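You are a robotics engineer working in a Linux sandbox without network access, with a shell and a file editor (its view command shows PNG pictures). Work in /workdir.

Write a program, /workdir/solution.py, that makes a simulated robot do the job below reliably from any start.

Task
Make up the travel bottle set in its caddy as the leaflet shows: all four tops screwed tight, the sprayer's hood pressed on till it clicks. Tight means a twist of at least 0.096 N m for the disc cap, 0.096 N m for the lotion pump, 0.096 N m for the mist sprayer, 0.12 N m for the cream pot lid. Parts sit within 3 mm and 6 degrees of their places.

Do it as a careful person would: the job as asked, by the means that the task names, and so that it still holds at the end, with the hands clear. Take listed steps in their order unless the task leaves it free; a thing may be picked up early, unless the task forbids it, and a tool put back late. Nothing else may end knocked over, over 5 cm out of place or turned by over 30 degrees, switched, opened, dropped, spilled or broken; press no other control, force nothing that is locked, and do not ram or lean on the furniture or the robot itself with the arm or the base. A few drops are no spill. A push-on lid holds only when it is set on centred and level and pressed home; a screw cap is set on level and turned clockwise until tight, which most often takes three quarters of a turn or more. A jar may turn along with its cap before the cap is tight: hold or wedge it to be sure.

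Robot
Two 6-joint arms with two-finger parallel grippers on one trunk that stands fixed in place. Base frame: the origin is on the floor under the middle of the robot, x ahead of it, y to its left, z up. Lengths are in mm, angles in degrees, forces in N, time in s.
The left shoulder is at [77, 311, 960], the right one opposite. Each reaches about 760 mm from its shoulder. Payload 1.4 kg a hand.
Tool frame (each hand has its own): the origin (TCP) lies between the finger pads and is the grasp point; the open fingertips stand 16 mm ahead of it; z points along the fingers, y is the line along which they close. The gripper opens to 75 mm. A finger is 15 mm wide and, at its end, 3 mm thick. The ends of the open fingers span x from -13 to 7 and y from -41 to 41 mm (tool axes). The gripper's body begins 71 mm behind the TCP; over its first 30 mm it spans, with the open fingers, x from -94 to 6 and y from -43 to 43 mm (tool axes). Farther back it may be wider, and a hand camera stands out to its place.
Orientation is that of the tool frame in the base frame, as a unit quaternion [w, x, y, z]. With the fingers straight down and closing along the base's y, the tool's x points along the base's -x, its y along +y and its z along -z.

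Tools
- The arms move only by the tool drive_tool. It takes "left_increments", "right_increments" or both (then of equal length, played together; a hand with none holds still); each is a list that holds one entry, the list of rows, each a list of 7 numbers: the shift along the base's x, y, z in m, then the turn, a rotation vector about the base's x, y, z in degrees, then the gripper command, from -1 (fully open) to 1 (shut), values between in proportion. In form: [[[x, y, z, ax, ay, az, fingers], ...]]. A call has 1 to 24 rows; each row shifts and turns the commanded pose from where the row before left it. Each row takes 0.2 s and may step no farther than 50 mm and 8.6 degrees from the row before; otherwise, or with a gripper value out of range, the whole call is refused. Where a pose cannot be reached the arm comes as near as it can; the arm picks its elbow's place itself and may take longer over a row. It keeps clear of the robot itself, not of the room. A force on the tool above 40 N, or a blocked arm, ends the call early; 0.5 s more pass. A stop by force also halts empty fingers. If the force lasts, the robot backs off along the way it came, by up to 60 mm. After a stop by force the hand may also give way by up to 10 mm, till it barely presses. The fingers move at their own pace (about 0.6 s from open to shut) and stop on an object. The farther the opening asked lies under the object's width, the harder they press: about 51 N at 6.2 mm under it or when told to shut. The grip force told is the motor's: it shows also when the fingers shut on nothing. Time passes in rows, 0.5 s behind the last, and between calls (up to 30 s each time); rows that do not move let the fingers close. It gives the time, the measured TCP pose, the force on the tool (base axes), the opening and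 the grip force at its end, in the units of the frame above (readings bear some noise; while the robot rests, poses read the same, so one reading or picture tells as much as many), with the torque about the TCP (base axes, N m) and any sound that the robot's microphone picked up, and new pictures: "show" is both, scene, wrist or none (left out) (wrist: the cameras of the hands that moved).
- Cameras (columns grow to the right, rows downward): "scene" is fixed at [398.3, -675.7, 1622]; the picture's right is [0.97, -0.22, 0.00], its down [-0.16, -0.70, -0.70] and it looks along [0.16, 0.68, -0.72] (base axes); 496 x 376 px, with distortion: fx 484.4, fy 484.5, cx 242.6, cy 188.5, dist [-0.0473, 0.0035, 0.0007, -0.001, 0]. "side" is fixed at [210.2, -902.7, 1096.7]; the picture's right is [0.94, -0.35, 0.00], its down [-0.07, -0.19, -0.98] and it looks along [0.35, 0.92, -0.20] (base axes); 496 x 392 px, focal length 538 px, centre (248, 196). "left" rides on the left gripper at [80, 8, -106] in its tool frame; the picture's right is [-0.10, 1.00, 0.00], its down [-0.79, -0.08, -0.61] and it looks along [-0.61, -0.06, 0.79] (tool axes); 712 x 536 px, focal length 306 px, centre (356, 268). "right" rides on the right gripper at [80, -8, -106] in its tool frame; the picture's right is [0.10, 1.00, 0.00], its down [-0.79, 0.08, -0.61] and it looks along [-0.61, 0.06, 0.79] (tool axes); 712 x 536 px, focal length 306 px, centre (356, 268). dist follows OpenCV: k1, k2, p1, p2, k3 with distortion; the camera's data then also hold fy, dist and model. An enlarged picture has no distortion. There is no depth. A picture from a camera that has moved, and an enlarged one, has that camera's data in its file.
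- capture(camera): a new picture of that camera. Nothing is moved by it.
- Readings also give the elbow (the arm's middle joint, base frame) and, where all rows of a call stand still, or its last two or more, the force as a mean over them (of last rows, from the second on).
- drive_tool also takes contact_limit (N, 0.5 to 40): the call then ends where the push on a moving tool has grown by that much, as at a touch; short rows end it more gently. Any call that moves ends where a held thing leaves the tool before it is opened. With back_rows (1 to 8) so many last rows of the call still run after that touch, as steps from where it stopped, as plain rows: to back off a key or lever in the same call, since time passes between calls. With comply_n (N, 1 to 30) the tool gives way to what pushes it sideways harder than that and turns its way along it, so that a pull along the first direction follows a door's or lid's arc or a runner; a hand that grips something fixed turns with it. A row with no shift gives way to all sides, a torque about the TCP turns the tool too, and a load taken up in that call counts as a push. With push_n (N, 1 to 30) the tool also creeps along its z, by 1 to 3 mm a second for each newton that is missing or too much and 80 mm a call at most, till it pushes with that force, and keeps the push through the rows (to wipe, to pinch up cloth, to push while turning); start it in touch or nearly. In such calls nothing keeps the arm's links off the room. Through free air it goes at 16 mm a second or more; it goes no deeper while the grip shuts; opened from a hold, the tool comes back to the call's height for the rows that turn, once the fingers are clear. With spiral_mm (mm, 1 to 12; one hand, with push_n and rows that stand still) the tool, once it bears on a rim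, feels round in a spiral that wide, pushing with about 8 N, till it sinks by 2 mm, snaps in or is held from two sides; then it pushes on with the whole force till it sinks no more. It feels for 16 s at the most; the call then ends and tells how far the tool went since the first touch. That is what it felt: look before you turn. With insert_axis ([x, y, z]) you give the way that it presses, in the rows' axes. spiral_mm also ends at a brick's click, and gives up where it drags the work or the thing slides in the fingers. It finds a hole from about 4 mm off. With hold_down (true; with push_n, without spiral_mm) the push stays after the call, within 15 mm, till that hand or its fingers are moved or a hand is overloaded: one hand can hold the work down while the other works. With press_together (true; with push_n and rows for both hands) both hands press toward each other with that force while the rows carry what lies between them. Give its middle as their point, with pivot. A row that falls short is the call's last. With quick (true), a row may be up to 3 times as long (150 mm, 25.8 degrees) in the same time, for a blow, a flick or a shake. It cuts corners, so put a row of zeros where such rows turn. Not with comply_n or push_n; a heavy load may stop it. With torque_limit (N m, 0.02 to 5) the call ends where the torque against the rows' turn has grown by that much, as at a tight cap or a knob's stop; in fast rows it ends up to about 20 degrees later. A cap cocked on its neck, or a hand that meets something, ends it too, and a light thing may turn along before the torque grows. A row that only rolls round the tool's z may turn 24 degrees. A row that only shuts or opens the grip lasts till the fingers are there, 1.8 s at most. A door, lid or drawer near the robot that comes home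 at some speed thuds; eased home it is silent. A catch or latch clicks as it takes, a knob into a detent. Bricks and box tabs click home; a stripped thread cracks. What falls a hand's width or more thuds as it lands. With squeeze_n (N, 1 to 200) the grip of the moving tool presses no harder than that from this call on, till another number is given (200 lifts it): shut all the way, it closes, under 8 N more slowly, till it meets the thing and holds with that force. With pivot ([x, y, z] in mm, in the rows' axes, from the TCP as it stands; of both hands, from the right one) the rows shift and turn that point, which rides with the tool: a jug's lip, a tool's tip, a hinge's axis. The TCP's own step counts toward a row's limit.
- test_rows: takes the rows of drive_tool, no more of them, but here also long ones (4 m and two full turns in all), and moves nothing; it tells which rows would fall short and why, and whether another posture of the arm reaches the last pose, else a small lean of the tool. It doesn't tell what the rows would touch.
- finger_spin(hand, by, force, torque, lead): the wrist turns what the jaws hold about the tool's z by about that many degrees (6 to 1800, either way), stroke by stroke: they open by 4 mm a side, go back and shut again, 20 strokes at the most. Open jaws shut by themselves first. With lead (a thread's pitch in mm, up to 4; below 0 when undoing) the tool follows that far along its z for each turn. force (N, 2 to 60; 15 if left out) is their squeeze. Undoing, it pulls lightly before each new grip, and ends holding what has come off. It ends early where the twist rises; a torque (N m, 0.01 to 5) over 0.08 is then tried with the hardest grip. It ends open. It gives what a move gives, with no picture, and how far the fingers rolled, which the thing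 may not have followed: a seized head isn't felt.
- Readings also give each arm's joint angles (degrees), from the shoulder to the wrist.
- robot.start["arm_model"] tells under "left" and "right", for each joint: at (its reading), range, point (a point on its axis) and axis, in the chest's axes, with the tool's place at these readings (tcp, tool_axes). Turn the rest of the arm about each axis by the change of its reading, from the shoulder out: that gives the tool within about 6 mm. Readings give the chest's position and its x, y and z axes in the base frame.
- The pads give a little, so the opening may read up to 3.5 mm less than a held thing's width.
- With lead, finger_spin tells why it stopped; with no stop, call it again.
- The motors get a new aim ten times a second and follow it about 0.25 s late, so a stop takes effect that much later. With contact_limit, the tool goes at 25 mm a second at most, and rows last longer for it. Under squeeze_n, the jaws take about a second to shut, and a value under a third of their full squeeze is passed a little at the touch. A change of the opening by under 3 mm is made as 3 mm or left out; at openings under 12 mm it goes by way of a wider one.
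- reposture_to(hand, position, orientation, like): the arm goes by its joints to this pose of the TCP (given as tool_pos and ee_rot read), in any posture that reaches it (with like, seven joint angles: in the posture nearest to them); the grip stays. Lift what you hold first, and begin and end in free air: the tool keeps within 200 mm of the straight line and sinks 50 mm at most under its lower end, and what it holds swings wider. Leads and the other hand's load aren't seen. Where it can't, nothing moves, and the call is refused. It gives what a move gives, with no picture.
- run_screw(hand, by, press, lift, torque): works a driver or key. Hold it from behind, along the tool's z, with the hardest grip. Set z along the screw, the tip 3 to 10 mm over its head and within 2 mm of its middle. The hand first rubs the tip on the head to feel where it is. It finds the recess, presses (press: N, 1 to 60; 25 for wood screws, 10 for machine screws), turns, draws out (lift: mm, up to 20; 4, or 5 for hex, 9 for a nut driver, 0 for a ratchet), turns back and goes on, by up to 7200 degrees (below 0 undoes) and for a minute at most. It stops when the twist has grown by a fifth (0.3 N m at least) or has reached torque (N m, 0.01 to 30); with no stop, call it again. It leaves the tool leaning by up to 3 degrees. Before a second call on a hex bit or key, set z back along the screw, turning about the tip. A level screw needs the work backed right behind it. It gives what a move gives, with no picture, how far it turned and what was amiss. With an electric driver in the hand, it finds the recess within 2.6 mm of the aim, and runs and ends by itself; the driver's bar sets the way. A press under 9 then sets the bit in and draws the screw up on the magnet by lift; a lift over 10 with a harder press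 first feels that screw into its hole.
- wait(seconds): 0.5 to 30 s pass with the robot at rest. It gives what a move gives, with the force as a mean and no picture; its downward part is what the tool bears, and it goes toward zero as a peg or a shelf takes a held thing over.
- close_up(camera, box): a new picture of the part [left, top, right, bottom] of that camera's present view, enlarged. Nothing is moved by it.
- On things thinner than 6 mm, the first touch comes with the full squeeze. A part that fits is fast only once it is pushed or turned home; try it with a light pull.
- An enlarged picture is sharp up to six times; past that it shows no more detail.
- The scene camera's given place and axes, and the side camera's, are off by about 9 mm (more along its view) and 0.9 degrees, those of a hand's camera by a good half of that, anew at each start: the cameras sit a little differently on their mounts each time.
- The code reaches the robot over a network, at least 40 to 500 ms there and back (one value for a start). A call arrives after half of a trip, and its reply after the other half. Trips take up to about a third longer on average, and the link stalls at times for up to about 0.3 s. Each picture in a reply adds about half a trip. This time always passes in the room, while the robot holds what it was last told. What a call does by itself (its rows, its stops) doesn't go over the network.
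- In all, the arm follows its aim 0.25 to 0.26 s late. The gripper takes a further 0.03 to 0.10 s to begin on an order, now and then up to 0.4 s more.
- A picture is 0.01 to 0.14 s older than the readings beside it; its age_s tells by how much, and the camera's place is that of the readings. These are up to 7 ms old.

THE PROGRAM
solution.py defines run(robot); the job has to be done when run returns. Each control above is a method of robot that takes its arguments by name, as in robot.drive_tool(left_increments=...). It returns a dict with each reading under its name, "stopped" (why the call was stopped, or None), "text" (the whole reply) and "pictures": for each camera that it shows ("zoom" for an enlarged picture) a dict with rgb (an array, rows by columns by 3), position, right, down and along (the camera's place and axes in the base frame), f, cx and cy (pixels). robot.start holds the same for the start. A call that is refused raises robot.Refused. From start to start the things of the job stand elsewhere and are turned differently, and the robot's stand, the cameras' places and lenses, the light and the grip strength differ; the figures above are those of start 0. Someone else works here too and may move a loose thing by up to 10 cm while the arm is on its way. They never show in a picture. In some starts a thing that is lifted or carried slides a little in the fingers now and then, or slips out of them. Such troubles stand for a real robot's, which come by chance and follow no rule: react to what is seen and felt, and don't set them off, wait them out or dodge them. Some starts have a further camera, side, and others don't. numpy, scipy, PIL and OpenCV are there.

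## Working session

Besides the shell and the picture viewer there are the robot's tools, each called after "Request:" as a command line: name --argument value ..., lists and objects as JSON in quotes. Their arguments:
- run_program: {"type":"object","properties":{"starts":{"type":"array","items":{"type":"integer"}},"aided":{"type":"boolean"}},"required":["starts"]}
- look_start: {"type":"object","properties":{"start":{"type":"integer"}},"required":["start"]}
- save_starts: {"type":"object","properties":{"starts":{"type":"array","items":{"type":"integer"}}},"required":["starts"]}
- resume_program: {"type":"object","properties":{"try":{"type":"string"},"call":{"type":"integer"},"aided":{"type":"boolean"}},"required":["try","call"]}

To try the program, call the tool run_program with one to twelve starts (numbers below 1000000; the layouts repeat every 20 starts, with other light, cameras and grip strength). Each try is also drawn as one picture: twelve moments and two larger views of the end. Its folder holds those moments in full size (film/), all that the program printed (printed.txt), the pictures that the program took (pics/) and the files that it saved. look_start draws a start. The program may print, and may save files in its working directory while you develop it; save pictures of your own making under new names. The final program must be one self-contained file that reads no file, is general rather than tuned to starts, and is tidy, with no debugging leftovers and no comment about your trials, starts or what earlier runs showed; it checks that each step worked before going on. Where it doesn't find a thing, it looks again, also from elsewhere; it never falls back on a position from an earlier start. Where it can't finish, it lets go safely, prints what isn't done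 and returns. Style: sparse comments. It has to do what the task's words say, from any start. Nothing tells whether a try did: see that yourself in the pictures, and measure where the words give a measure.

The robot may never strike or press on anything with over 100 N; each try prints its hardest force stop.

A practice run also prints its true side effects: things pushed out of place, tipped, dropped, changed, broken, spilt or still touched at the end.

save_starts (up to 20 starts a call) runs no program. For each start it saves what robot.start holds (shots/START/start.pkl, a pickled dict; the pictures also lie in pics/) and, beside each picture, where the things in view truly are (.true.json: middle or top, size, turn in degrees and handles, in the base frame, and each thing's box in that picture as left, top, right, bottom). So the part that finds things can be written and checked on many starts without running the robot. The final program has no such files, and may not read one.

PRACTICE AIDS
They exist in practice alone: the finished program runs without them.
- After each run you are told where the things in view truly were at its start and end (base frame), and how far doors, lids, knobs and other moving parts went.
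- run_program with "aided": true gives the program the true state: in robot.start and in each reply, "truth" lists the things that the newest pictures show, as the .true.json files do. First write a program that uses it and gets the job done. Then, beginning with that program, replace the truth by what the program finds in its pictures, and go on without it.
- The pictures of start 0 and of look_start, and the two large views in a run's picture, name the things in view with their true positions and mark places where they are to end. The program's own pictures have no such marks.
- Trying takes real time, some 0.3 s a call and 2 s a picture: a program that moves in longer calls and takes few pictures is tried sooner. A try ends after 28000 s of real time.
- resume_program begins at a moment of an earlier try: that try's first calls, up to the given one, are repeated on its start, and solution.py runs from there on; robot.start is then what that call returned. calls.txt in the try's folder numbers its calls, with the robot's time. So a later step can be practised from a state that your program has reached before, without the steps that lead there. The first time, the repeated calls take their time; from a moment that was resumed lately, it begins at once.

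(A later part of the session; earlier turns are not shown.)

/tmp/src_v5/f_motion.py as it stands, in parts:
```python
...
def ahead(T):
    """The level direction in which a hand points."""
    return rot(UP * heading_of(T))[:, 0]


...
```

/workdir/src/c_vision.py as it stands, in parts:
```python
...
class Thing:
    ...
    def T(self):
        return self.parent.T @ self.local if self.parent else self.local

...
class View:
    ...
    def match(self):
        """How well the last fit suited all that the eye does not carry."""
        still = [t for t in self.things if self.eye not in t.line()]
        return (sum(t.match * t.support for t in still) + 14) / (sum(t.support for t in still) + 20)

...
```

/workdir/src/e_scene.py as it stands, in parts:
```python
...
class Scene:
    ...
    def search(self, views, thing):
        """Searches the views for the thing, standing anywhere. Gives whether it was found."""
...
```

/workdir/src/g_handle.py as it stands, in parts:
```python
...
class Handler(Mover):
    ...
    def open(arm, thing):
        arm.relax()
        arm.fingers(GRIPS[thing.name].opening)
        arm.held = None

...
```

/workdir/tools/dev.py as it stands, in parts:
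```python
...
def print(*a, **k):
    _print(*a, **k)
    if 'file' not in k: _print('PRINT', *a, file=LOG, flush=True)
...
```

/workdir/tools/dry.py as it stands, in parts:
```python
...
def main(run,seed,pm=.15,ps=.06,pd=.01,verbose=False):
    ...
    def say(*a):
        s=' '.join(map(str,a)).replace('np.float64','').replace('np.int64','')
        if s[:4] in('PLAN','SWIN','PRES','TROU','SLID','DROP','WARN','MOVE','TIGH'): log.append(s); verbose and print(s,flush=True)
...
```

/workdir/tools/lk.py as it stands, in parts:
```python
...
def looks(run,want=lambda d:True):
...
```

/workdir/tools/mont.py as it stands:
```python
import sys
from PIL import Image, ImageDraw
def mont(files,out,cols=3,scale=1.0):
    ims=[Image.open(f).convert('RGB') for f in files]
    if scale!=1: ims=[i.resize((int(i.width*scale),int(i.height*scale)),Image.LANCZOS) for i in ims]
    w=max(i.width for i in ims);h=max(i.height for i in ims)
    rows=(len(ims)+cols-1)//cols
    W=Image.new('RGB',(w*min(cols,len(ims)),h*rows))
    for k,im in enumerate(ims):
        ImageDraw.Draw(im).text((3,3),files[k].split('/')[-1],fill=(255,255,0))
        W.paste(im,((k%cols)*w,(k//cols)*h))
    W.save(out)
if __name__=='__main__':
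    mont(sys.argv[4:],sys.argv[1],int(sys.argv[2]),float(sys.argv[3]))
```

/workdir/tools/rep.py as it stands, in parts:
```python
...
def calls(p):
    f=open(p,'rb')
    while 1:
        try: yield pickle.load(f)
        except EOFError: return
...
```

View /tmp/m.png

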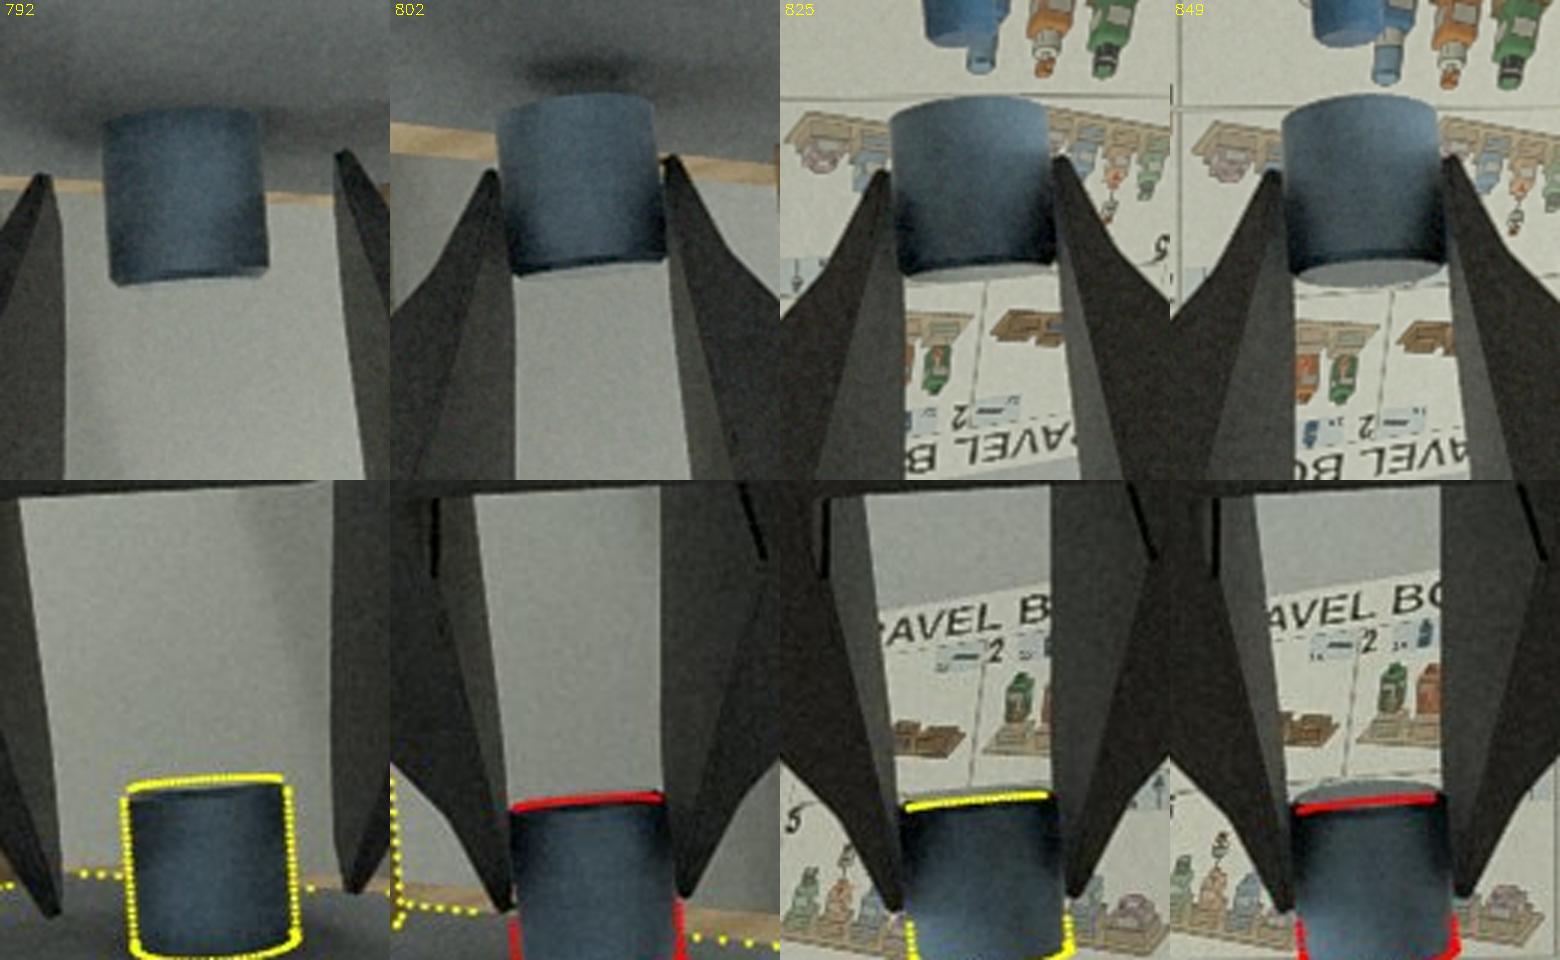

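```bash
cd /workdir && cat > tools/slid.py <<'E'
import sys; sys.path.insert(0,'/workdir/tools')
from lk import *
import re
for run in sorted(sum([glob.glob('/workdir/runs/%s_start*'%k) for k in sys.argv[1:]],[])):
    L=open(run+'/log.txt').read().split('\n'); D=list(calls(run+'/looks.pkl')); k=-1; tr={}
    for i,l in enumerate(L):
        if re.match(r'#\d+ t=\d+ look',l): k+=1
        m=re.match(r'SLID (\w+) \[([^\]]*)\]',l)
        if m:
            d=np.array(m[2].split(),float); T=D[k]['arms'][D[k]['arm']]['T']; w=T[:3,:3]@d[:3]
            pre=[x for x in L[i-9:i] if x.strip().startswith(m[1]+' est-true')][-1:]; post=[x for x in L[i:i+14] if x.strip().startswith(m[1]+' est-true')][:1]
            f=lambda x:'' if not x else 'fwd %5.1f z %5.1f lean %s'%(np.array(re.search(r'\[([^\]]*)\]',x[0])[1].split(),float)@ahead(T),float(re.search(r'\[([^\]]*)\]',x[0])[1].split()[2]),re.search(r'lean (\S+)',x[0])[1])
            print(run[-11:],D[k]['n'],'%-8s fwd %5.1f up %5.1f rot %5.1f | err before'%(m[1],w@ahead(T),w[2],d[4]),f(pre),'| after',f(post))
E
python tools/slid.py 021 022 023 | sort -k3,3
```

```text
/021_start8 133 blue     fwd   1.5 up  -4.5 rot  -8.2 | err before fwd  -1.3 z   4.4 lean 0.2/7 | after fwd   0.4 z  -0.5 lean 0.8/1
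/023_start6 113 blue     fwd   0.2 up  -5.3 rot  -6.7 | err before fwd  -0.4 z   4.7 lean 0.3/7 | after fwd  -0.2 z  -0.7 lean 1.5/1
/023_start0 188 disc     fwd   2.3 up  -0.8 rot   1.8 | err before fwd   0.2 z  -0.0 lean 0.5/0 | after fwd   1.4 z  -0.4 lean 0.1/2
/023_start6 179 disc     fwd   3.0 up   0.2 rot   1.9 | err before fwd  -2.7 z   0.1 lean 0.5/1 | after fwd   1.2 z  -0.9 lean 0.2/2
/022_start9 62 green    fwd   0.4 up  -3.4 rot  -2.9 | err before fwd  -0.3 z   3.5 lean 0.3/2 | after fwd  -0.3 z   0.3 lean 0.5/1
/022_start1 846 hood     fwd   8.2 up  -0.5 rot   2.9 | err before fwd  -5.3 z  -0.4 lean 0.6/2 | after fwd  -0.0 z  -1.0 lean 0.6/2
/022_start4 753 hood     fwd   4.6 up   1.2 rot   1.6 | err before fwd  -1.3 z  -2.6 lean 0.4/1 | after fwd   2.1 z  -1.1 lean 0.3/2
/022_start8 849 hood     fwd   2.4 up   0.3 rot   1.6 | err before fwd  -0.6 z  -0.6 lean 0.5/1 | after fwd   2.0 z   0.3 lean 0.4/1
/022_start9 964 hood     fwd   2.0 up  -0.8 rot   3.6 | err before fwd   1.0 z  -0.7 lean 0.4/0 | after fwd   2.1 z  -1.2 lean 0.9/3
/023_start2 845 hood     fwd   5.6 up   3.3 rot  -0.2 | err before fwd  -1.5 z  -3.9 lean 0.6/0 | after fwd   1.4 z  -0.7 lean 0.3/1
/023_start3 838 hood     fwd  -2.5 up   0.3 rot   0.7 | err before fwd   2.4 z  -0.7 lean 0.5/1 | after fwd   0.6 z  -0.2 lean 0.2/1
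/023_start6 801 hood     fwd   7.3 up  -0.6 rot   2.5 | err before fwd  -1.9 z  -1.6 lean 0.8/2 | after fwd   1.4 z  -1.1 lean 0.5/2
/023_start6 824 hood     fwd   3.7 up  -0.4 rot  -1.2 | err before fwd   2.6 z  -1.7 lean 0.2/5 | after fwd   6.8 z  -2.1 lean 0.3/3
/023_start6 848 hood     fwd   7.2 up  -1.6 rot  -2.3 | err before fwd   5.7 z  -2.3 lean 0.1/8 | after fwd  12.6 z  -4.4 lean 0.2/6
022_start10 759 hood     fwd   1.7 up   0.5 rot   2.4 | err before fwd   0.4 z  -1.1 lean 0.5/1 | after fwd   0.9 z  -1.3 lean 0.9/2
022_start12 862 hood     fwd   1.7 up  -0.5 rot   3.2 | err before fwd   0.1 z   0.2 lean 0.4/0 | after fwd   1.7 z  -1.0 lean 1.0/5
022_start12 893 hood     fwd   1.8 up  -1.0 rot   2.2 | err before fwd   0.2 z   0.2 lean 0.5/0 | after fwd   1.1 z  -0.8 lean 0.2/2
022_start13 785 hood     fwd   3.3 up  -0.9 rot   3.7 | err before fwd  -0.4 z   0.3 lean 0.5/0 | after fwd   0.9 z  -0.6 lean 0.3/4
023_start14 787 hood     fwd   6.6 up  -1.5 rot   2.2 | err before fwd  -0.5 z  -0.4 lean 0.3/0 | after fwd   1.9 z  -1.2 lean 0.4/2
023_start15 820 hood     fwd   0.5 up  -0.3 rot   2.8 | err before fwd   0.3 z  -0.6 lean 0.4/0 | after fwd   0.0 z  -0.4 lean 1.0/3
023_start16 818 hood     fwd   0.5 up  -0.0 rot   2.6 | err before fwd   1.1 z  -1.0 lean 0.3/0 | after fwd   1.6 z  -0.3 lean 0.8/2
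023_start16 853 hood     fwd   1.2 up   0.2 rot   2.9 | err before fwd   1.2 z  -0.6 lean 0.4/0 | after fwd   1.6 z  -1.2 lean 0.1/3
023_start17 818 hood     fwd   1.6 up   0.1 rot   4.6 | err before fwd   0.8 z  -1.1 lean 0.4/0 | after fwd   2.1 z  -0.8 lean 0.7/5
/021_start6 70 orange   fwd   0.5 up  -5.0 rot  -6.3 | err before fwd  -0.7 z   4.8 lean 0.4/7 | after fwd  -0.9 z  -0.6 lean 0.2/1
/021_start8 95 orange   fwd  -1.1 up  -3.0 rot   0.5 | err before fwd  -0.0 z   2.9 lean 0.3/0 | after fwd  -0.5 z   0.3 lean 0.3/0
/022_start9 101 orange   fwd   0.6 up  -1.9 rot  -4.4 | err before fwd   0.1 z   1.9 lean 0.4/3 | after fwd  -0.4 z  -0.1 lean 0.1/1
/022_start9 129 orange   fwd  -0.6 up  -2.8 rot   0.3 | err before fwd   0.1 z   3.1 lean 0.3/0 | after fwd  -0.7 z  -0.1 lean 0.1/0
/023_start0 77 orange   fwd  -0.1 up  -2.1 rot  -3.5 | err before fwd  -0.1 z   2.3 lean 0.5/4 | after fwd  -1.1 z   0.3 lean 0.4/2
/023_start0 79 orange   fwd   0.7 up  -1.8 rot  -1.8 | err before fwd  -1.1 z   0.3 lean 0.4/2 | after fwd   0.1 z   0.2 lean 0.1/0
/023_start6 74 orange   fwd   1.9 up  -3.4 rot  -6.7 | err before fwd  -1.0 z   3.4 lean 0.5/5 | after fwd   1.0 z   0.1 lean 0.2/1
022_start12 91 orange   fwd   0.6 up  -2.7 rot  -5.1 | err before fwd   0.9 z   3.2 lean 0.2/4 | after fwd  -0.2 z  -0.2 lean 0.6/2
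023_start14 366 pump     fwd   0.6 up   2.8 rot  -1.8 | err before fwd   1.3 z  -4.2 lean 0.5/0 | after fwd   2.3 z  -1.6 lean 0.1/1
023_start18 374 pump     fwd  -0.2 up  -2.5 rot  -2.4 | err before fwd   1.9 z  -0.3 lean 0.6/2 | after fwd   2.6 z  -1.2 lean 0.3/0
/021_start0 618 sprayer  fwd  -0.7 up   1.4 rot  -1.9 | err before fwd   0.4 z  -0.6 lean 0.7/0 | after fwd   0.8 z  -0.7 lean 0.5/1
/021_start0 660 sprayer  fwd  -0.3 up   0.5 rot  -5.0 | err before fwd   0.5 z  -0.7 lean 0.4/2 | after fwd   2.1 z  -0.9 lean 0.3/3
/021_start0 708 sprayer  fwd  -1.9 up   0.6 rot  -2.4 | err before fwd   1.4 z  -0.4 lean 0.2/1 | after fwd   0.1 z  -0.8 lean 0.1/0
/021_start0 747 sprayer  fwd   0.4 up   1.3 rot  -5.4 | err before fwd   1.3 z  -0.9 lean 0.3/1 | after fwd   3.9 z  -1.0 lean 0.1/4
/021_start0 765 sprayer  fwd  -1.2 up  -0.1 rot   2.7 | err before fwd   4.5 z  -0.6 lean 0.2/5 | after fwd   1.8 z  -0.1 lean 0.2/2
/021_start0 811 sprayer  fwd  -1.9 up  -5.5 rot  -3.2 | err before fwd   0.1 z   4.8 lean 0.2/4 | after fwd  -0.1 z  -1.6 lean 0.3/1
/021_start0 850 sprayer  fwd   0.4 up   3.1 rot  -1.8 | err before fwd  -0.8 z  -3.4 lean 0.2/2 | after fwd   0.6 z   0.3 lean 0.9/1
/021_start5 585 sprayer  fwd  -0.1 up   1.0 rot  -2.3 | err before fwd  -1.5 z  -0.3 lean 0.1/2 | after fwd   0.9 z  -0.3 lean 0.1/0
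/021_start8 539 sprayer  fwd  -1.5 up   1.4 rot  -1.4 | err before fwd   1.3 z  -0.8 lean 0.2/0 | after fwd  -2.6 z  -0.1 lean 1.0/1
023_start18 836 sprayer  fwd   3.7 up  -0.7 rot   9.0 | err before fwd  -1.2 z  -0.8 lean 3.4/7 | after fwd  -2.7 z  -1.4 lean 1.8/2
```

```bash
cd /workdir && awk '/PLAN sprayer/{p=1} p' runs/023_start18/log.txt | grep -v "caddy est" | sed 's/np.float64//g; s/np.int64//g' | cut -c1-260 | head -50
```

```text
PLAN sprayer right ((0), 76) blue [ 0.   0.  82.8]
#579 t=1124 look right innov [-17.2   -7.29   8.46  -0.49  -0.3    0.25] all 0.71 board:0.23/13 block:0.54/127[-0.4  1.  -0.  -0.   0.  -2.8] sprayer:0.88/169[-11.9 -15.   -0.    0.    0.   -3.9] 2.5s
      sprayer est-true [-11.5 -14.4  -0.6] lean 0.0/0 yaw -5/-90.0 [754.0, 851.0]
      poor look 0.48
      poor look 0.48
      poor look 0.57
#585 t=1135 look right innov [ 0.27 -0.11  0.21 -0.   -0.06 -0.  ] all 0.48 board:0.33/27 caddy:0.52/63 block:0.25/140 pot:0.46/112 hood:0.00/53 sprayer:0.95/123[0. 0. 0. 0. 0. 0.] 11.9s
      sprayer est-true [-11.5 -14.4  -0.6] lean 0.0/0 yaw -5/-90.0 [754.0, 851.0]
      poor look 0.42
      poor look 0.41
      poor look 0.52
#591 t=1147 look right innov [ 0.2  -0.1  -0.01 -0.    0.   -0.  ] all 0.41 board:0.00/19 caddy:0.17/6 block:0.19/130 hood:0.00/37 sprayer:0.87/103[0. 0. 0. 0. 0. 0.] 10.4s
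      sprayer est-true [-11.5 -14.4  -0.6] lean 0.0/0 yaw -5/-90.0 [754.0, 851.0]
      closed sprayer 25.2 [ 0.88  0.4  -0.07 -0.21 -0.09  0.58]
      poor look 0.40
      poor look 0.34
#598 t=1163 look right innov [ 5.14  2.53  4.67  0.59  0.8  -0.16] all 0.80 sprayer:0.84/200[ 5.2  2.7  2.9  1.   1.1 -0.2] 11.9s
      sprayer est-true [ -4.2 -10.7   0.4] lean 1.3/0 yaw -5/-90.0 [826.0, 923.0]
#600 t=1171 look right innov [ 0.81  0.73  1.33  0.03 -0.1  -0.08] all 0.68 disc:0.57/81 sprayer:0.86/200[ 0.8  0.6  1.3 -0.  -0.2 -0.1] 1.9s
      blue est-true [ 0.8 -0.4  0.3] lean 0.1/0 yaw -2/-93.0 [754.0, 843.0]
      sprayer est-true [-1.2 -8.6 -0.6] lean 2.0/2 yaw 42/-42.0 [862.0, 960.0]
#603 t=1176 look right innov [ 0.74  1.37  0.12 -0.21  0.06  0.02] all 0.72 orange:0.59/17 blue:0.78/82[ 0.1 -0.4 -0.   0.   0.   0. ] sprayer:0.84/200[ 0.9  1.5  0.2 -0.1 -0.   0. ] 1.8s
      blue est-true [ 1.  -0.8  0.3] lean 0.1/0 yaw -2/-93.0 [754.0, 843.0]
      sprayer est-true [ 1.1 -6.8 -0.7] lean 0.3/1 yaw 42/-42.0 [845.0, 943.0]
#608 t=1186 look right innov [ 0.47  0.43  0.71 -0.   -0.03 -0.04] all 0.79 blue:0.68/104[ 1.4  0.7 -0.  -0.   0.2  0.3] sprayer:0.90/178[ 0.7  0.7  0.8 -0.1  0.4 -0. ] 2.3s
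      blue est-true [ 1.5 -1.1 -0.7] lean 0.2/2 yaw -1/-93.0 [754.0, 844.0]
      sprayer est-true [-1.  -6.4 -0.8] lean 3.6/3 yaw 43/-42.0 [828.0, 927.0]
      sink 51.9 aim 45.8 [ 2.54  0.39  0.    0.83 -1.55  0.05] 0
      sink 51.3 aim 51.9 [ 2.53 -0.06  0.    0.59 -1.23 -0.25] 2
      sink 50.5 aim 51.3 [ 1.12 -0.59  0.    0.09 -0.63 -0.07] 3.5
  #618 drive_tool stopped: stopped in row 3 (right hand): the arm was blocked; the commanded pose is now the measured one {'stopped in row 3 (right hand)': 'the arm was blocked; the commanded pose is now the measured one'}
TROUBLE ['sprayer'] the right arm was stopped on its way down
#624 t=1221 look right innov [-0.5   2.87  1.26 -0.31  0.02  0.24] all 0.66 board:0.87/189 block:0.50/109 hood:0.30/101 sprayer:0.70/202[-0.7  2.8  2.  -0.4  0.1  0.3] 1.2s
      sprayer est-true [ 4.6 -7.6 -2.7] lean 64.8/63 yaw 14/-72.0 [924.0, 991.0]
#626 t=1225 look right innov [-2.66  2.63  1.27 -0.34 -0.02 -0.  ] all 0.83 board:0.63/125 sprayer:0.73/201[-2.6  2.5  1.1 -0.3 -0.1 -0.1] 1.3s
      sprayer est-true [ 3.7 -3.  -2.3] lean 59.3/58 yaw 13/-72.0 [889.0, 963.0]
#628 t=1228 look right innov [ 0.18  2.5   1.27 -0.54 -0.21  0.03] all 0.86 board:0.96/74 sprayer:0.60/199[ 0.2  2.3  1.2 -0.6 -0.4  0.1] 1.5s
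      sprayer est-true [ 1.8 -4.1  0.2] lean 47.2/46 yaw -11/-96.0 [883.0, 970.0]
#633 t=1242 look left innov [ 0.34 -0.04  0.79 -0.02  0.01  0.05] all 0.82 board:0.99/196 3.6s
#635 t=1246 look left innov [ 0.38  1.01 -0.06  0.1   0.07  0.17] all 0.85 board:0.98/126 1.3s
#637 t=1250 look left innov [-0.12 -0.59  0.28 -0.06  0.02 -0.06] all 0.86 board:1.00/92 1.6s
   review caddy 0.32/5.5 0.75/3138 block 0.76/5.3 0.94/847 green -0.05/4.6 0.96/426 orange -0.09/4.5 0.93/434 blue 0.13/4.8 0.85/993 pot 0.41/5.1 0.74/1174 disc 0.27/3.5 0.93/344 lid 0.86/6.5 0.90/929 hood 0.96/6.0 0.93/612 pump 0.50/4.2 0.92/699
   review caddy 0.29/5.6 0.77/3157 block 0.78/5.2 0.98/838 green -0.08/4.8 0.95/435 orange -0.10/4.5 0.93/433 blue 0.13/4.8 0.85/992 pot 0.38/5.1 0.76/1195 disc 0.27/3.5 0.93/347 lid 0.87/6.5 0.90/932 hood 0.97/6.0 0.95/613 pump 0.51/4.2 0.91/697
#641 t=1267 look right innov [ 0.38  0.29 -0.24 -0.02  0.04 -0.  ] all 0.69 orange:0.33/6 blue:0.33/6[ 2.1 -0.1  0.1 -0.  -0.   0.1] sprayer:0.80/200[ 0.7  0.6 -1.9  0.2  0.2 -0. ] 1.4s
      blue est-true [1.8 0.5 0.3] lean 0.1/0 yaw -2/-93.0 [754.0, 843.0]
      sprayer est-true [-1.7 -5.6 -1.1] lean 0.6/0 yaw 34/-35.0 [857.0, 954.0]
      hold sprayer None match 0.80 -> 0.91 [ 1.9  -0.18  0.48 -0.12 -1.19  0.46]
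#644 t=1271 look right innov [ 0.11  0.08 -0.16 -0.04  0.02  0.  ] all 0.73 blue:0.81/83[-2.3 -2.2 -0.4  0.1 -0.1  0.1] sprayer:0.89/200[ 0.2  0.2 -0.3  0.3 -0.2  0. ] 1.5s
      blue est-true [-0.6 -1.7 -0.1] lean 0.2/0 yaw -2/-93.0 [754.0, 843.0]
      sprayer est-true [-1.4 -4.9 -0.7] lean 0.3/0 yaw 34/-35.0 [845.0, 942.0]
```

```bash
cd /workdir && python tools/mont.py /tmp/m.png 2 1 runs/023_start18/ov/{579,585,598,608}.jpg; grep -n "look right" runs/023_start18/log.txt | head -24 | cut -c1-200
```

```text
6:#15 t=28 look right innov [  3.34 -11.45 -24.45   3.63  -7.86   0.05] all 0.85 board:0.86/237 10.2s
7:#17 t=34 look right innov [-1.64  1.34 -0.95 -0.16  0.16  0.16] all 0.67 board:0.67/221 4.1s
8:#19 t=38 look right innov [-0.7  -0.28  4.25 -0.11 -0.42  0.05] all 0.61 board:0.59/158 3.8s
364:#579 t=1124 look right innov [-17.2   -7.29   8.46  -0.49  -0.3    0.25] all 0.71 board:0.23/13 block:0.54/127[-0.4  1.  -0.  -0.   0.  -2.8] sprayer:0.88/169[-11.9 -15.   -0.    0.    0.   -3.9] 
369:#585 t=1135 look right innov [ 0.27 -0.11  0.21 -0.   -0.06 -0.  ] all 0.48 board:0.33/27 caddy:0.52/63 block:0.25/140 pot:0.46/112 hood:0.00/53 sprayer:0.95/123[0. 0. 0. 0. 0. 0.] 11.9s
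374:#591 t=1147 look right innov [ 0.2  -0.1  -0.01 -0.    0.   -0.  ] all 0.41 board:0.00/19 caddy:0.17/6 block:0.19/130 hood:0.00/37 sprayer:0.87/103[0. 0. 0. 0. 0. 0.] 10.4s
379:#598 t=1163 look right innov [ 5.14  2.53  4.67  0.59  0.8  -0.16] all 0.80 sprayer:0.84/200[ 5.2  2.7  2.9  1.   1.1 -0.2] 11.9s
381:#600 t=1171 look right innov [ 0.81  0.73  1.33  0.03 -0.1  -0.08] all 0.68 disc:0.57/81 sprayer:0.86/200[ 0.8  0.6  1.3 -0.  -0.2 -0.1] 1.9s
385:#603 t=1176 look right innov [ 0.74  1.37  0.12 -0.21  0.06  0.02] all 0.72 orange:0.59/17 blue:0.78/82[ 0.1 -0.4 -0.   0.   0.   0. ] sprayer:0.84/200[ 0.9  1.5  0.2 -0.1 -0.   0. ] 1.8s
389:#608 t=1186 look right innov [ 0.47  0.43  0.71 -0.   -0.03 -0.04] all 0.79 blue:0.68/104[ 1.4  0.7 -0.  -0.   0.2  0.3] sprayer:0.90/178[ 0.7  0.7  0.8 -0.1  0.4 -0. ] 2.3s
398:#624 t=1221 look right innov [-0.5   2.87  1.26 -0.31  0.02  0.24] all 0.66 board:0.87/189 block:0.50/109 hood:0.30/101 sprayer:0.70/202[-0.7  2.8  2.  -0.4  0.1  0.3] 1.2s
400:#626 t=1225 look right innov [-2.66  2.63  1.27 -0.34 -0.02 -0.  ] all 0.83 board:0.63/125 sprayer:0.73/201[-2.6  2.5  1.1 -0.3 -0.1 -0.1] 1.3s
402:#628 t=1228 look right innov [ 0.18  2.5   1.27 -0.54 -0.21  0.03] all 0.86 board:0.96/74 sprayer:0.60/199[ 0.2  2.3  1.2 -0.6 -0.4  0.1] 1.5s
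409:#641 t=1267 look right innov [ 0.38  0.29 -0.24 -0.02  0.04 -0.  ] all 0.69 orange:0.33/6 blue:0.33/6[ 2.1 -0.1  0.1 -0.  -0.   0.1] sprayer:0.80/200[ 0.7  0.6 -1.9  0.2  0.2 -0. ] 1.4s
414:#644 t=1271 look right innov [ 0.11  0.08 -0.16 -0.04  0.02  0.  ] all 0.73 blue:0.81/83[-2.3 -2.2 -0.4  0.1 -0.1  0.1] sprayer:0.89/200[ 0.2  0.2 -0.3  0.3 -0.2  0. ] 1.5s
418:#650 t=1282 look right innov [ 0.49  0.56  0.1  -0.24  0.04  0.01] all 0.86 board:0.80/10 caddy:0.88/154[-5.3 -4.  -0.   0.  -0.  -1. ] blue:0.82/168[-2.7 -1.4  0.3 -0.   0.2 -0.8] pot:0.50/8 spra
432:#667 t=1315 look right innov [ 0.25  0.22  0.63 -0.27  0.06 -0.12] all 0.75 board:0.83/190 caddy:0.58/219 block:0.54/129 sprayer:0.72/200[ 0.1  0.2  1.  -0.5  0.5 -0.1] 1.3s
434:#671 t=1321 look right innov [-3.02 -0.29 -1.48 -0.17  0.39  0.18] all 0.73 board:0.73/129 blue:0.38/204 lid:0.07/82 sprayer:0.77/200[-3.1 -0.3 -1.5 -0.2  0.4  0.2] 5.5s
436:#675 t=1327 look right innov [ 1.14  2.2   3.05  0.01 -0.4   0.12] all 0.78 board:0.92/74 blue:0.30/208 sprayer:0.75/200[ 1.3  2.   3.   0.  -0.3  0.1] 4.3s
446:#692 t=1372 look right innov [-0.98  0.21 -3.4  -0.22  0.35  0.13] all 0.55 orange:0.50/10 blue:0.00/76[-1.   2.3 -0.  -0.1 -0.   0.3] disc:0.59/109 sprayer:0.60/200[-1.1  0.2 -3.5 -0.2  0.4  0.1]
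454:#695 t=1380 look right innov [ 0.22  0.11 -0.03 -0.04  0.02 -0.  ] all 0.55 orange:0.42/12 blue:0.00/81[0. 0. 0. 0. 0. 0.] disc:0.59/111 sprayer:0.61/200[ 0.8  0.5 -1.7 -0.2  0.4 -0. ] 1.8s
460:#701 t=1393 look right innov [-0.99  0.76  1.3  -0.22 -0.23 -0.06] all 0.86 board:0.87/188 sprayer:0.70/199[-0.9  0.7  1.4 -0.1 -0.6  0. ] 1.7s
462:#705 t=1399 look right innov [-3.16 -0.33 -1.82 -0.27  0.41  0.06] all 0.77 board:0.72/127 blue:0.42/185 lid:0.28/94 sprayer:0.61/199[-3.2 -0.4 -1.6 -0.2  0.3  0.1] 4.5s
464:#707 t=1403 look right innov [-0.05  1.29  0.04 -0.11 -0.01  0.05] all 0.75 board:0.96/75 blue:0.29/208 pot:0.51/229 sprayer:0.71/200[-0.   1.1 -0.3 -0.1  0.4  0.1] 1.2s
```

View /tmp/m.png

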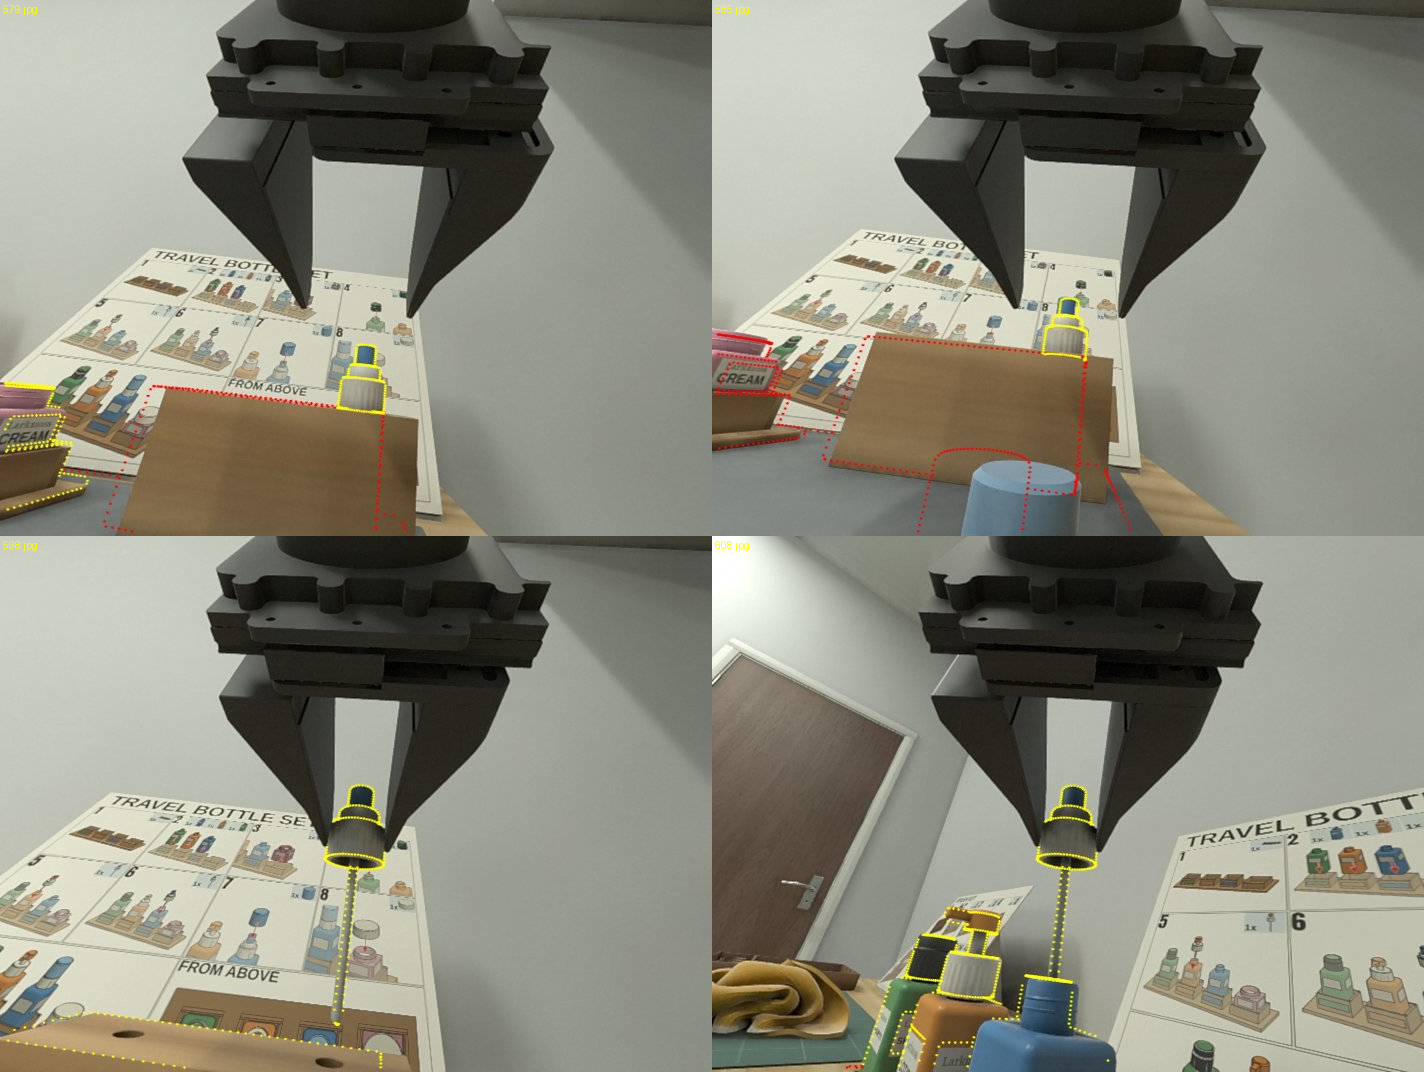

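```bash
cd /workdir && python tools/mont.py /tmp/m.png 2 1 runs/023_start18/ov/{015,017,019,024}.jpg; head -32 runs/023_start18/log.txt | cut -c1-300; for d in runs/02[123]_*; do echo -n "$d "; awk '/review/{exit} /look/{print}' $d/log.txt | sed 's/.* all \([0-9.]*\).*/\1/' | tr '\n' ' '; echo; done
```

```text
fingers left 75 1.00 [  80.09    2.44 -104.93]
fingers left 0 1.00 [  80.05    2.46 -105.06]
fingers right 75 1.00 [  76.08   -6.55 -108.69]
fingers right 0 1.00 [  76.23   -6.69 -108.45]
board [573.1   10.84 716.97   0.  ] [0.66]
#15 t=28 look right innov [  3.34 -11.45 -24.45   3.63  -7.86   0.05] all 0.85 board:0.86/237 10.2s
#17 t=34 look right innov [-1.64  1.34 -0.95 -0.16  0.16  0.16] all 0.67 board:0.67/221 4.1s
#19 t=38 look right innov [-0.7  -0.28  4.25 -0.11 -0.42  0.05] all 0.61 board:0.59/158 3.8s
#22 t=49 look left innov [  0.07 -17.84 -25.32  -0.27  -3.12  -1.1 ] all 0.92 board:0.94/240 10.2s
#24 t=55 look left innov [-0.85  0.12  1.69 -0.21  0.12 -0.02] all 0.89 board:0.91/192 4.7s
#30 t=64 look left innov [-1.3  -0.73 -0.21 -0.18  0.16 -0.2 ] all 0.70 board:0.71/163 9.6s
   review
   search caddy 5.14 [655. 105.  -0.]
   search block 3.80 [ 665. -155.    0.]
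   search green 2.65 [499. 235.  -0.]
   search orange 3.17 [499. 157.  -0.]
   search blue 3.36 [499.  85.  -0.]
   search pot 3.52 [499.   1.   0.]
   search disc 1.85 [493. -77.   0.]
   search lid 5.23 [ 481. -161.    0.]
   search hood 4.77 [ 553. -185.    0.]
   search sprayer 1.37 [ 661.19 -188.94   65.4 ]
   search pump 2.17 [ 660.55 -112.95   65.4 ]
   review caddy 0.82/6.0 0.78/4522 block 0.58/6.6 0.76/1020 green 0.72/4.5 0.87/1073 orange 0.71/5.2 0.72/1378 blue 0.70/5.3 0.72/1390 pot 0.78/5.7 0.81/1687 disc 0.53/5.9 0.75/679 lid 0.86/6.7 0.75/1011 hood 0.96/6.0 0.88/611 sprayer 0.24/6.6 0.71/832 pump 0.37/5.6 0.77/905
PLAN green left (np.float64(0.13981548958278012), 50) caddy [ 0. 96.  6.]
#33 t=101 look left innov [-2.23 -0.58  2.61  0.07 -0.05  0.06] all 0.86 board:0.96/46 green:0.86/207[ 0.3 -0.6  0.   0.  -0.  -0.6] 2.7s
      green est-true [ 0.3 -0.6  0.4] lean 0.0/0 yaw -0/-90.0 [748.0, 837.0]
#35 t=105 look left innov [-0.12 -0.11 -0.23  0.11  0.04  0.  ] all 0.89 board:0.93/60 green:0.86/208[ 0.8 -0.1  0.   0.  -0.   0.2] 2.1s
      green est-true [ 1.1 -0.6  0.4] lean 0.0/0 yaw -0/-90.0 [748.0, 837.0]
#37 t=109 look left innov [ 0.04  0.44 -0.14 -0.04 -0.04 -0.08] all 0.87 board:0.98/47 green:0.90/157[-0.6  0.1  0.   0.   0.   0.3] 1.7s
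      green est-true [ 0.5 -0.6  0.4] lean 0.0/0 yaw 0/-90.0 [748.0, 837.0]
      closed green 33.4 [-0.11  0.02 -0.1   0.   -0.   -0.01]
runs/021_start0 0.79 0.82 0.61 0.89 0.86 0.68 
runs/021_start1 0.92 0.84 0.72 0.94 0.84 0.74 
runs/021_start2 0.93 0.87 0.74 0.95 0.86 0.76 
runs/021_start5 0.93 0.85 0.75 0.87 0.86 0.77 
runs/021_start6 0.95 0.80 0.66 0.91 0.86 0.75 
runs/021_start8 0.89 0.87 0.75 0.90 0.76 0.72 
runs/022_start1 0.94 0.80 0.75 0.94 0.86 0.71 
runs/022_start10 0.94 0.83 0.72 0.90 0.88 0.72 
runs/022_start11 0.97 0.87 0.75 0.91 0.85 0.69 
runs/022_start12 0.96 0.84 0.77 0.91 0.86 0.76 
runs/022_start13 0.92 0.87 0.68 0.85 0.79 0.64 
runs/022_start2 0.95 0.83 0.76 0.94 0.89 0.75 
runs/022_start3 0.86 0.85 0.67 0.91 0.79 0.65 
runs/022_start4 0.93 0.83 0.68 0.91 0.87 0.69 
runs/022_start6 0.94 0.81 0.74 0.90 0.86 0.73 
runs/022_start7 0.91 0.80 0.78 0.94 0.87 0.72 
runs/022_start8 0.88 0.88 0.75 0.89 0.79 0.66 
runs/022_start9 0.92 0.87 0.70 0.94 0.89 0.72 
runs/023_start0 0.79 0.86 0.73 0.87 0.86 0.69 
runs/023_start14 0.95 0.85 0.70 0.95 0.88 0.71 
runs/023_start15 0.95 0.84 0.73 0.89 0.84 0.71 
runs/023_start16 0.93 0.88 0.76 0.92 0.79 0.71 
runs/023_start17 0.91 0.85 0.66 0.93 0.88 0.73 
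runs/023_start18 0.85 0.67 0.61 0.92 0.89 0.70 
runs/023_start19 0.87 0.80 0.72 0.88 0.86 0.73 
runs/023_start2 0.93 0.88 0.76 0.94 0.83 0.73 
runs/023_start3 0.90 0.84 0.72 0.90 0.82 0.70 
runs/023_start6 0.89 0.90 0.73 0.95 0.89 0.73 
```

View /tmp/m.png

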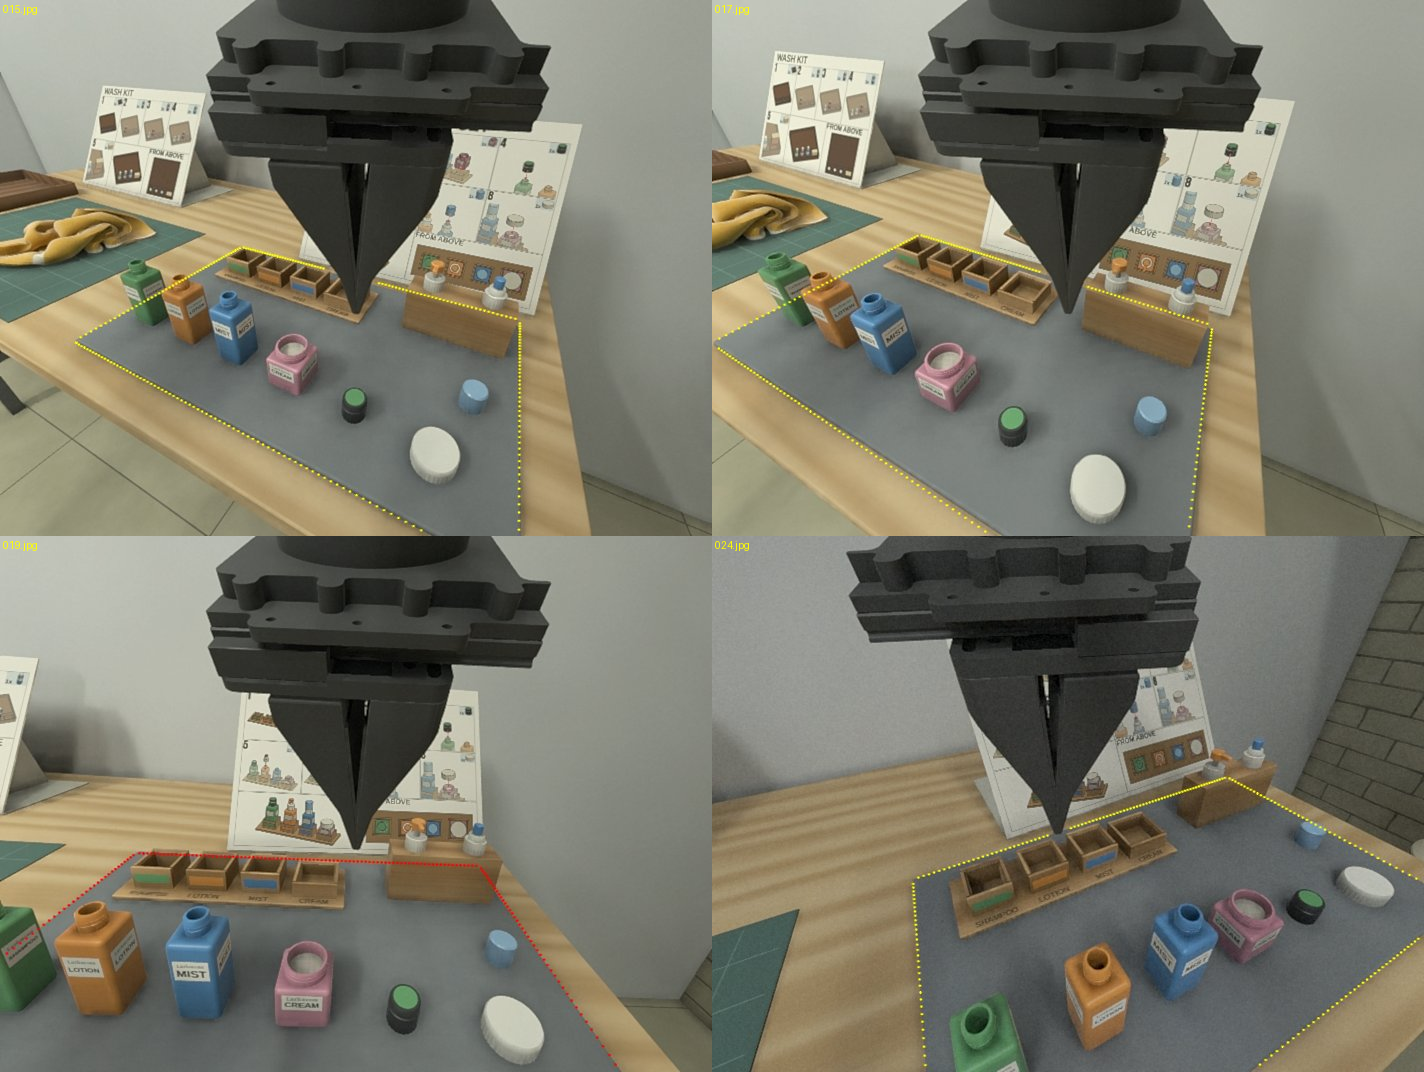

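```bash
cd /workdir && awk '/^#870 /{p=1} p' runs/023_start6/log.txt | grep -v "caddy est\|blue est\|sprayer est" | grep -v "look .* board:[^ ]* [0-9.]*s$" | sed 's/np.float64//g; s/np.int64//g; s/innov \[[^]]*\]//; s/caddy:[^]]*\]//; s/review.*\(sprayer.*\)/review \1/; s/review.*\(hood.*\)pump.*/review \1/' | cut -c1-150 | awk 'NR<62'
```

```text
#870 t=1455 look left  all 0.90 board:1.00/36  hood:0.55/101[-0.2  0.8 -0.8  0.1  0.1 -0. ] 1.2s
      hood est-true [ 62.7  28.  100.2] lean 0.2/90 yaw 9/-73.0 [744.0, 778.0]
STATE hood_on call 870
PRESS left [(-20), 42]
#873 t=1465 look left  all 0.88 board:1.00/35  hood:0.51/102[ 0.7 -0.5  0.1  0.1 -0.4 -0.4] 1.3s
      hood est-true [ 63.3  27.5 100.2] lean 0.4/90 yaw 8/-73.0 [744.0, 778.0]
   hood [-0.07 -0.08 17.86] 0.40085974383285666
      sink -1.4 aim 0.7 [ 0.09  0.84  0.    0.08 -0.01  0.17] 0
      sink -5.5 aim -3.3 [ 0.28  0.15  0.   -0.03 -0.04 -0.04] 0
      sink -6.2 aim -7.3 [ 2.47 -0.67  0.   -0.26 -0.73  0.01] 0
      sink -6.7 aim -11.3 [ 2.15 -0.72  0.   -0.4  -0.96  0.  ] 0
      sink -7.9 aim -6.7 [-0.06 -0.73  0.   -0.1  -0.14  0.02] 2
      sink -8.3 aim -7.9 [-0.09 -0.72  0.   -0.12 -0.03 -0.03] 3.5
   press 17 [ 2.82 -0.8   1.58 -0.13 -0.9   0.08] 
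#885 t=1484 look left  all 0.90 board:0.97/35  hood:0.55/102[-0.1 -0.2  0.   0.1 -0.1 -0. ] 1.2s
      hood est-true [ 63.2  27.3 100.3] lean 0.5/90 yaw 8/-73.0 [744.0, 778.0]
   hood [-0.06 -0.05 17.91] 0.5302804445411985
      sink 2.1 aim 0.5 [ 0.29  0.11  0.    0.04 -0.07 -0.07] 0
      sink -1.7 aim -3.5 [ 0.78 -0.49  0.    0.    0.04 -0.21] 0
      sink -5.4 aim -7.5 [ 1.7  -0.57  0.   -0.09 -0.3   0.16] 0
      sink -5.6 aim -11.5 [ 2.69 -1.62  0.   -0.41 -0.88 -0.2 ] 0
      sink -6.8 aim -5.6 [ 0.81 -0.49  0.   -0.23 -0.28  0.11] 2
      sink -8.1 aim -6.8 [-0.53  0.08  0.    0.    0.19  0.03] 3.5
   press 20 [ 0.81 -0.26  2.71 -0.01 -0.58 -0.16] 
#899 t=1507 look left  all 0.89 board:0.97/35  hood:0.46/102[-0.4  0.1  0.5 -0.4  0.4  0.1] 1.2s
      hood est-true [ 62.9  27.5 100.8] lean 0.1/90 yaw 8/-73.0 [744.0, 778.0]
   hood [ 0.   0.  18.4] 0.05778952170071297
      sink 1.6 aim -0.8 [ 0.46  0.22  0.   -0.05 -0.27  0.22] 0
      sink -3.3 aim -4.8 [ 0.45  0.15  0.    0.01 -0.18  0.16] 0
      sink -5.3 aim -8.8 [ 1.2  -0.41  0.   -0.06 -0.32  0.02] 0
      sink -7.0 aim -12.8 [ 2.91 -1.1   0.   -0.29 -0.75  0.06] 0
      sink -7.1 aim -7.0 [-0.54  0.21  0.   -0.05 -0.02  0.12] 2
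      sink -8.6 aim -7.1 [-1.11  0.33  0.   -0.01  0.18  0.1 ] 3.5
   press 23 [ 0.54 -0.47  0.29 -0.12 -0.31 -0.17] 
#911 t=1527 look left  all 0.88 board:0.97/33  hood:0.43/102[ 0.9  0.1  0.  -0.   0.  -0. ] 1.1s
      hood est-true [ 63.9  27.6 100.8] lean 0.1/90 yaw 8/-73.0 [744.0, 778.0]
      share hood 0.93 -0.91 match 0.43
TROUBLE ['hood'] the hood is not where it was
#923 t=1553 look right  all 0.80 board:0.92/193 hood:0.56/39 0.8s
#927 t=1559 look right  all 0.83 board:1.00/80 hood:0.53/102 0.9s
   review sprayer 0.50/2.0 0.90/171 pump 0.49/4.2 0.90/683
   review sprayer 0.50/1.9 0.90/169 pump 0.48/4.2 0.90/681
PRESS left [(-20), 42]
#931 t=1576 look left  all 0.90 board:0.92/36  hood:0.50/94[-0.1 -1.2  2.1  0.6  0.2 -1.1] 1.1s
      hood est-true [ 63.7  27.5 100.1] lean 0.4/90 yaw 8/-73.0 [744.0, 778.0]
   hood [-0.2  -0.25 17.73] 0.420819228174888
      sink -3.4 aim -0.8 [-0.06  0.29  0.    0.19 -0.09  0.13] 0
      sink -5.5 aim -4.8 [ 0.3   0.21  0.    0.17 -0.19  0.1 ] 0
      sink -6.2 aim -8.8 [ 1.22 -0.64  0.   -0.09 -0.31  0.02] 0
      sink -6.1 aim -12.8 [ 4.12 -1.12  0.   -0.5  -1.11 -0.04] 0
      sink -7.0 aim -6.1 [-0.07  0.77  0.    0.05  0.09  0.12] 2
      sink -8.1 aim -7.0 [ 0.41 -0.34  0.   -0.11 -0.2  -0.07] 3.5
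   press 17 [ 1.14 -0.6   0.32 -0.14 -0.66  0.04] 
#945 t=1598 look left  all 0.89 board:0.97/37  hood:0.50/102[-0.2  0.6  0.1  0.2  0.2  0.3] 1.2s
      hood est-true [ 63.5  28.1 100.1] lean 0.5/90 yaw 9/-73.0 [744.0, 778.0]
   hood [ 0.03  0.04 17.83] 0.5180665684997571
      sink -0.0 aim -0.6 [ 1.36 -0.48  0.   -0.1  -0.24  0.21] 0
      sink -4.5 aim -4.6 [ 0.85 -0.32  0.   -0.08 -0.14  0.18] 0
      sink -5.8 aim -8.6 [ 2.19 -0.63  0.   -0.18 -0.48  0.23] 0
      sink -6.5 aim -12.6 [ 6.   -2.16  0.   -0.63 -1.54  0.23] 0
      sink -7.3 aim -6.5 [ 0.44 -0.86  0.   -0.2  -0.12 -0.2 ] 2
```

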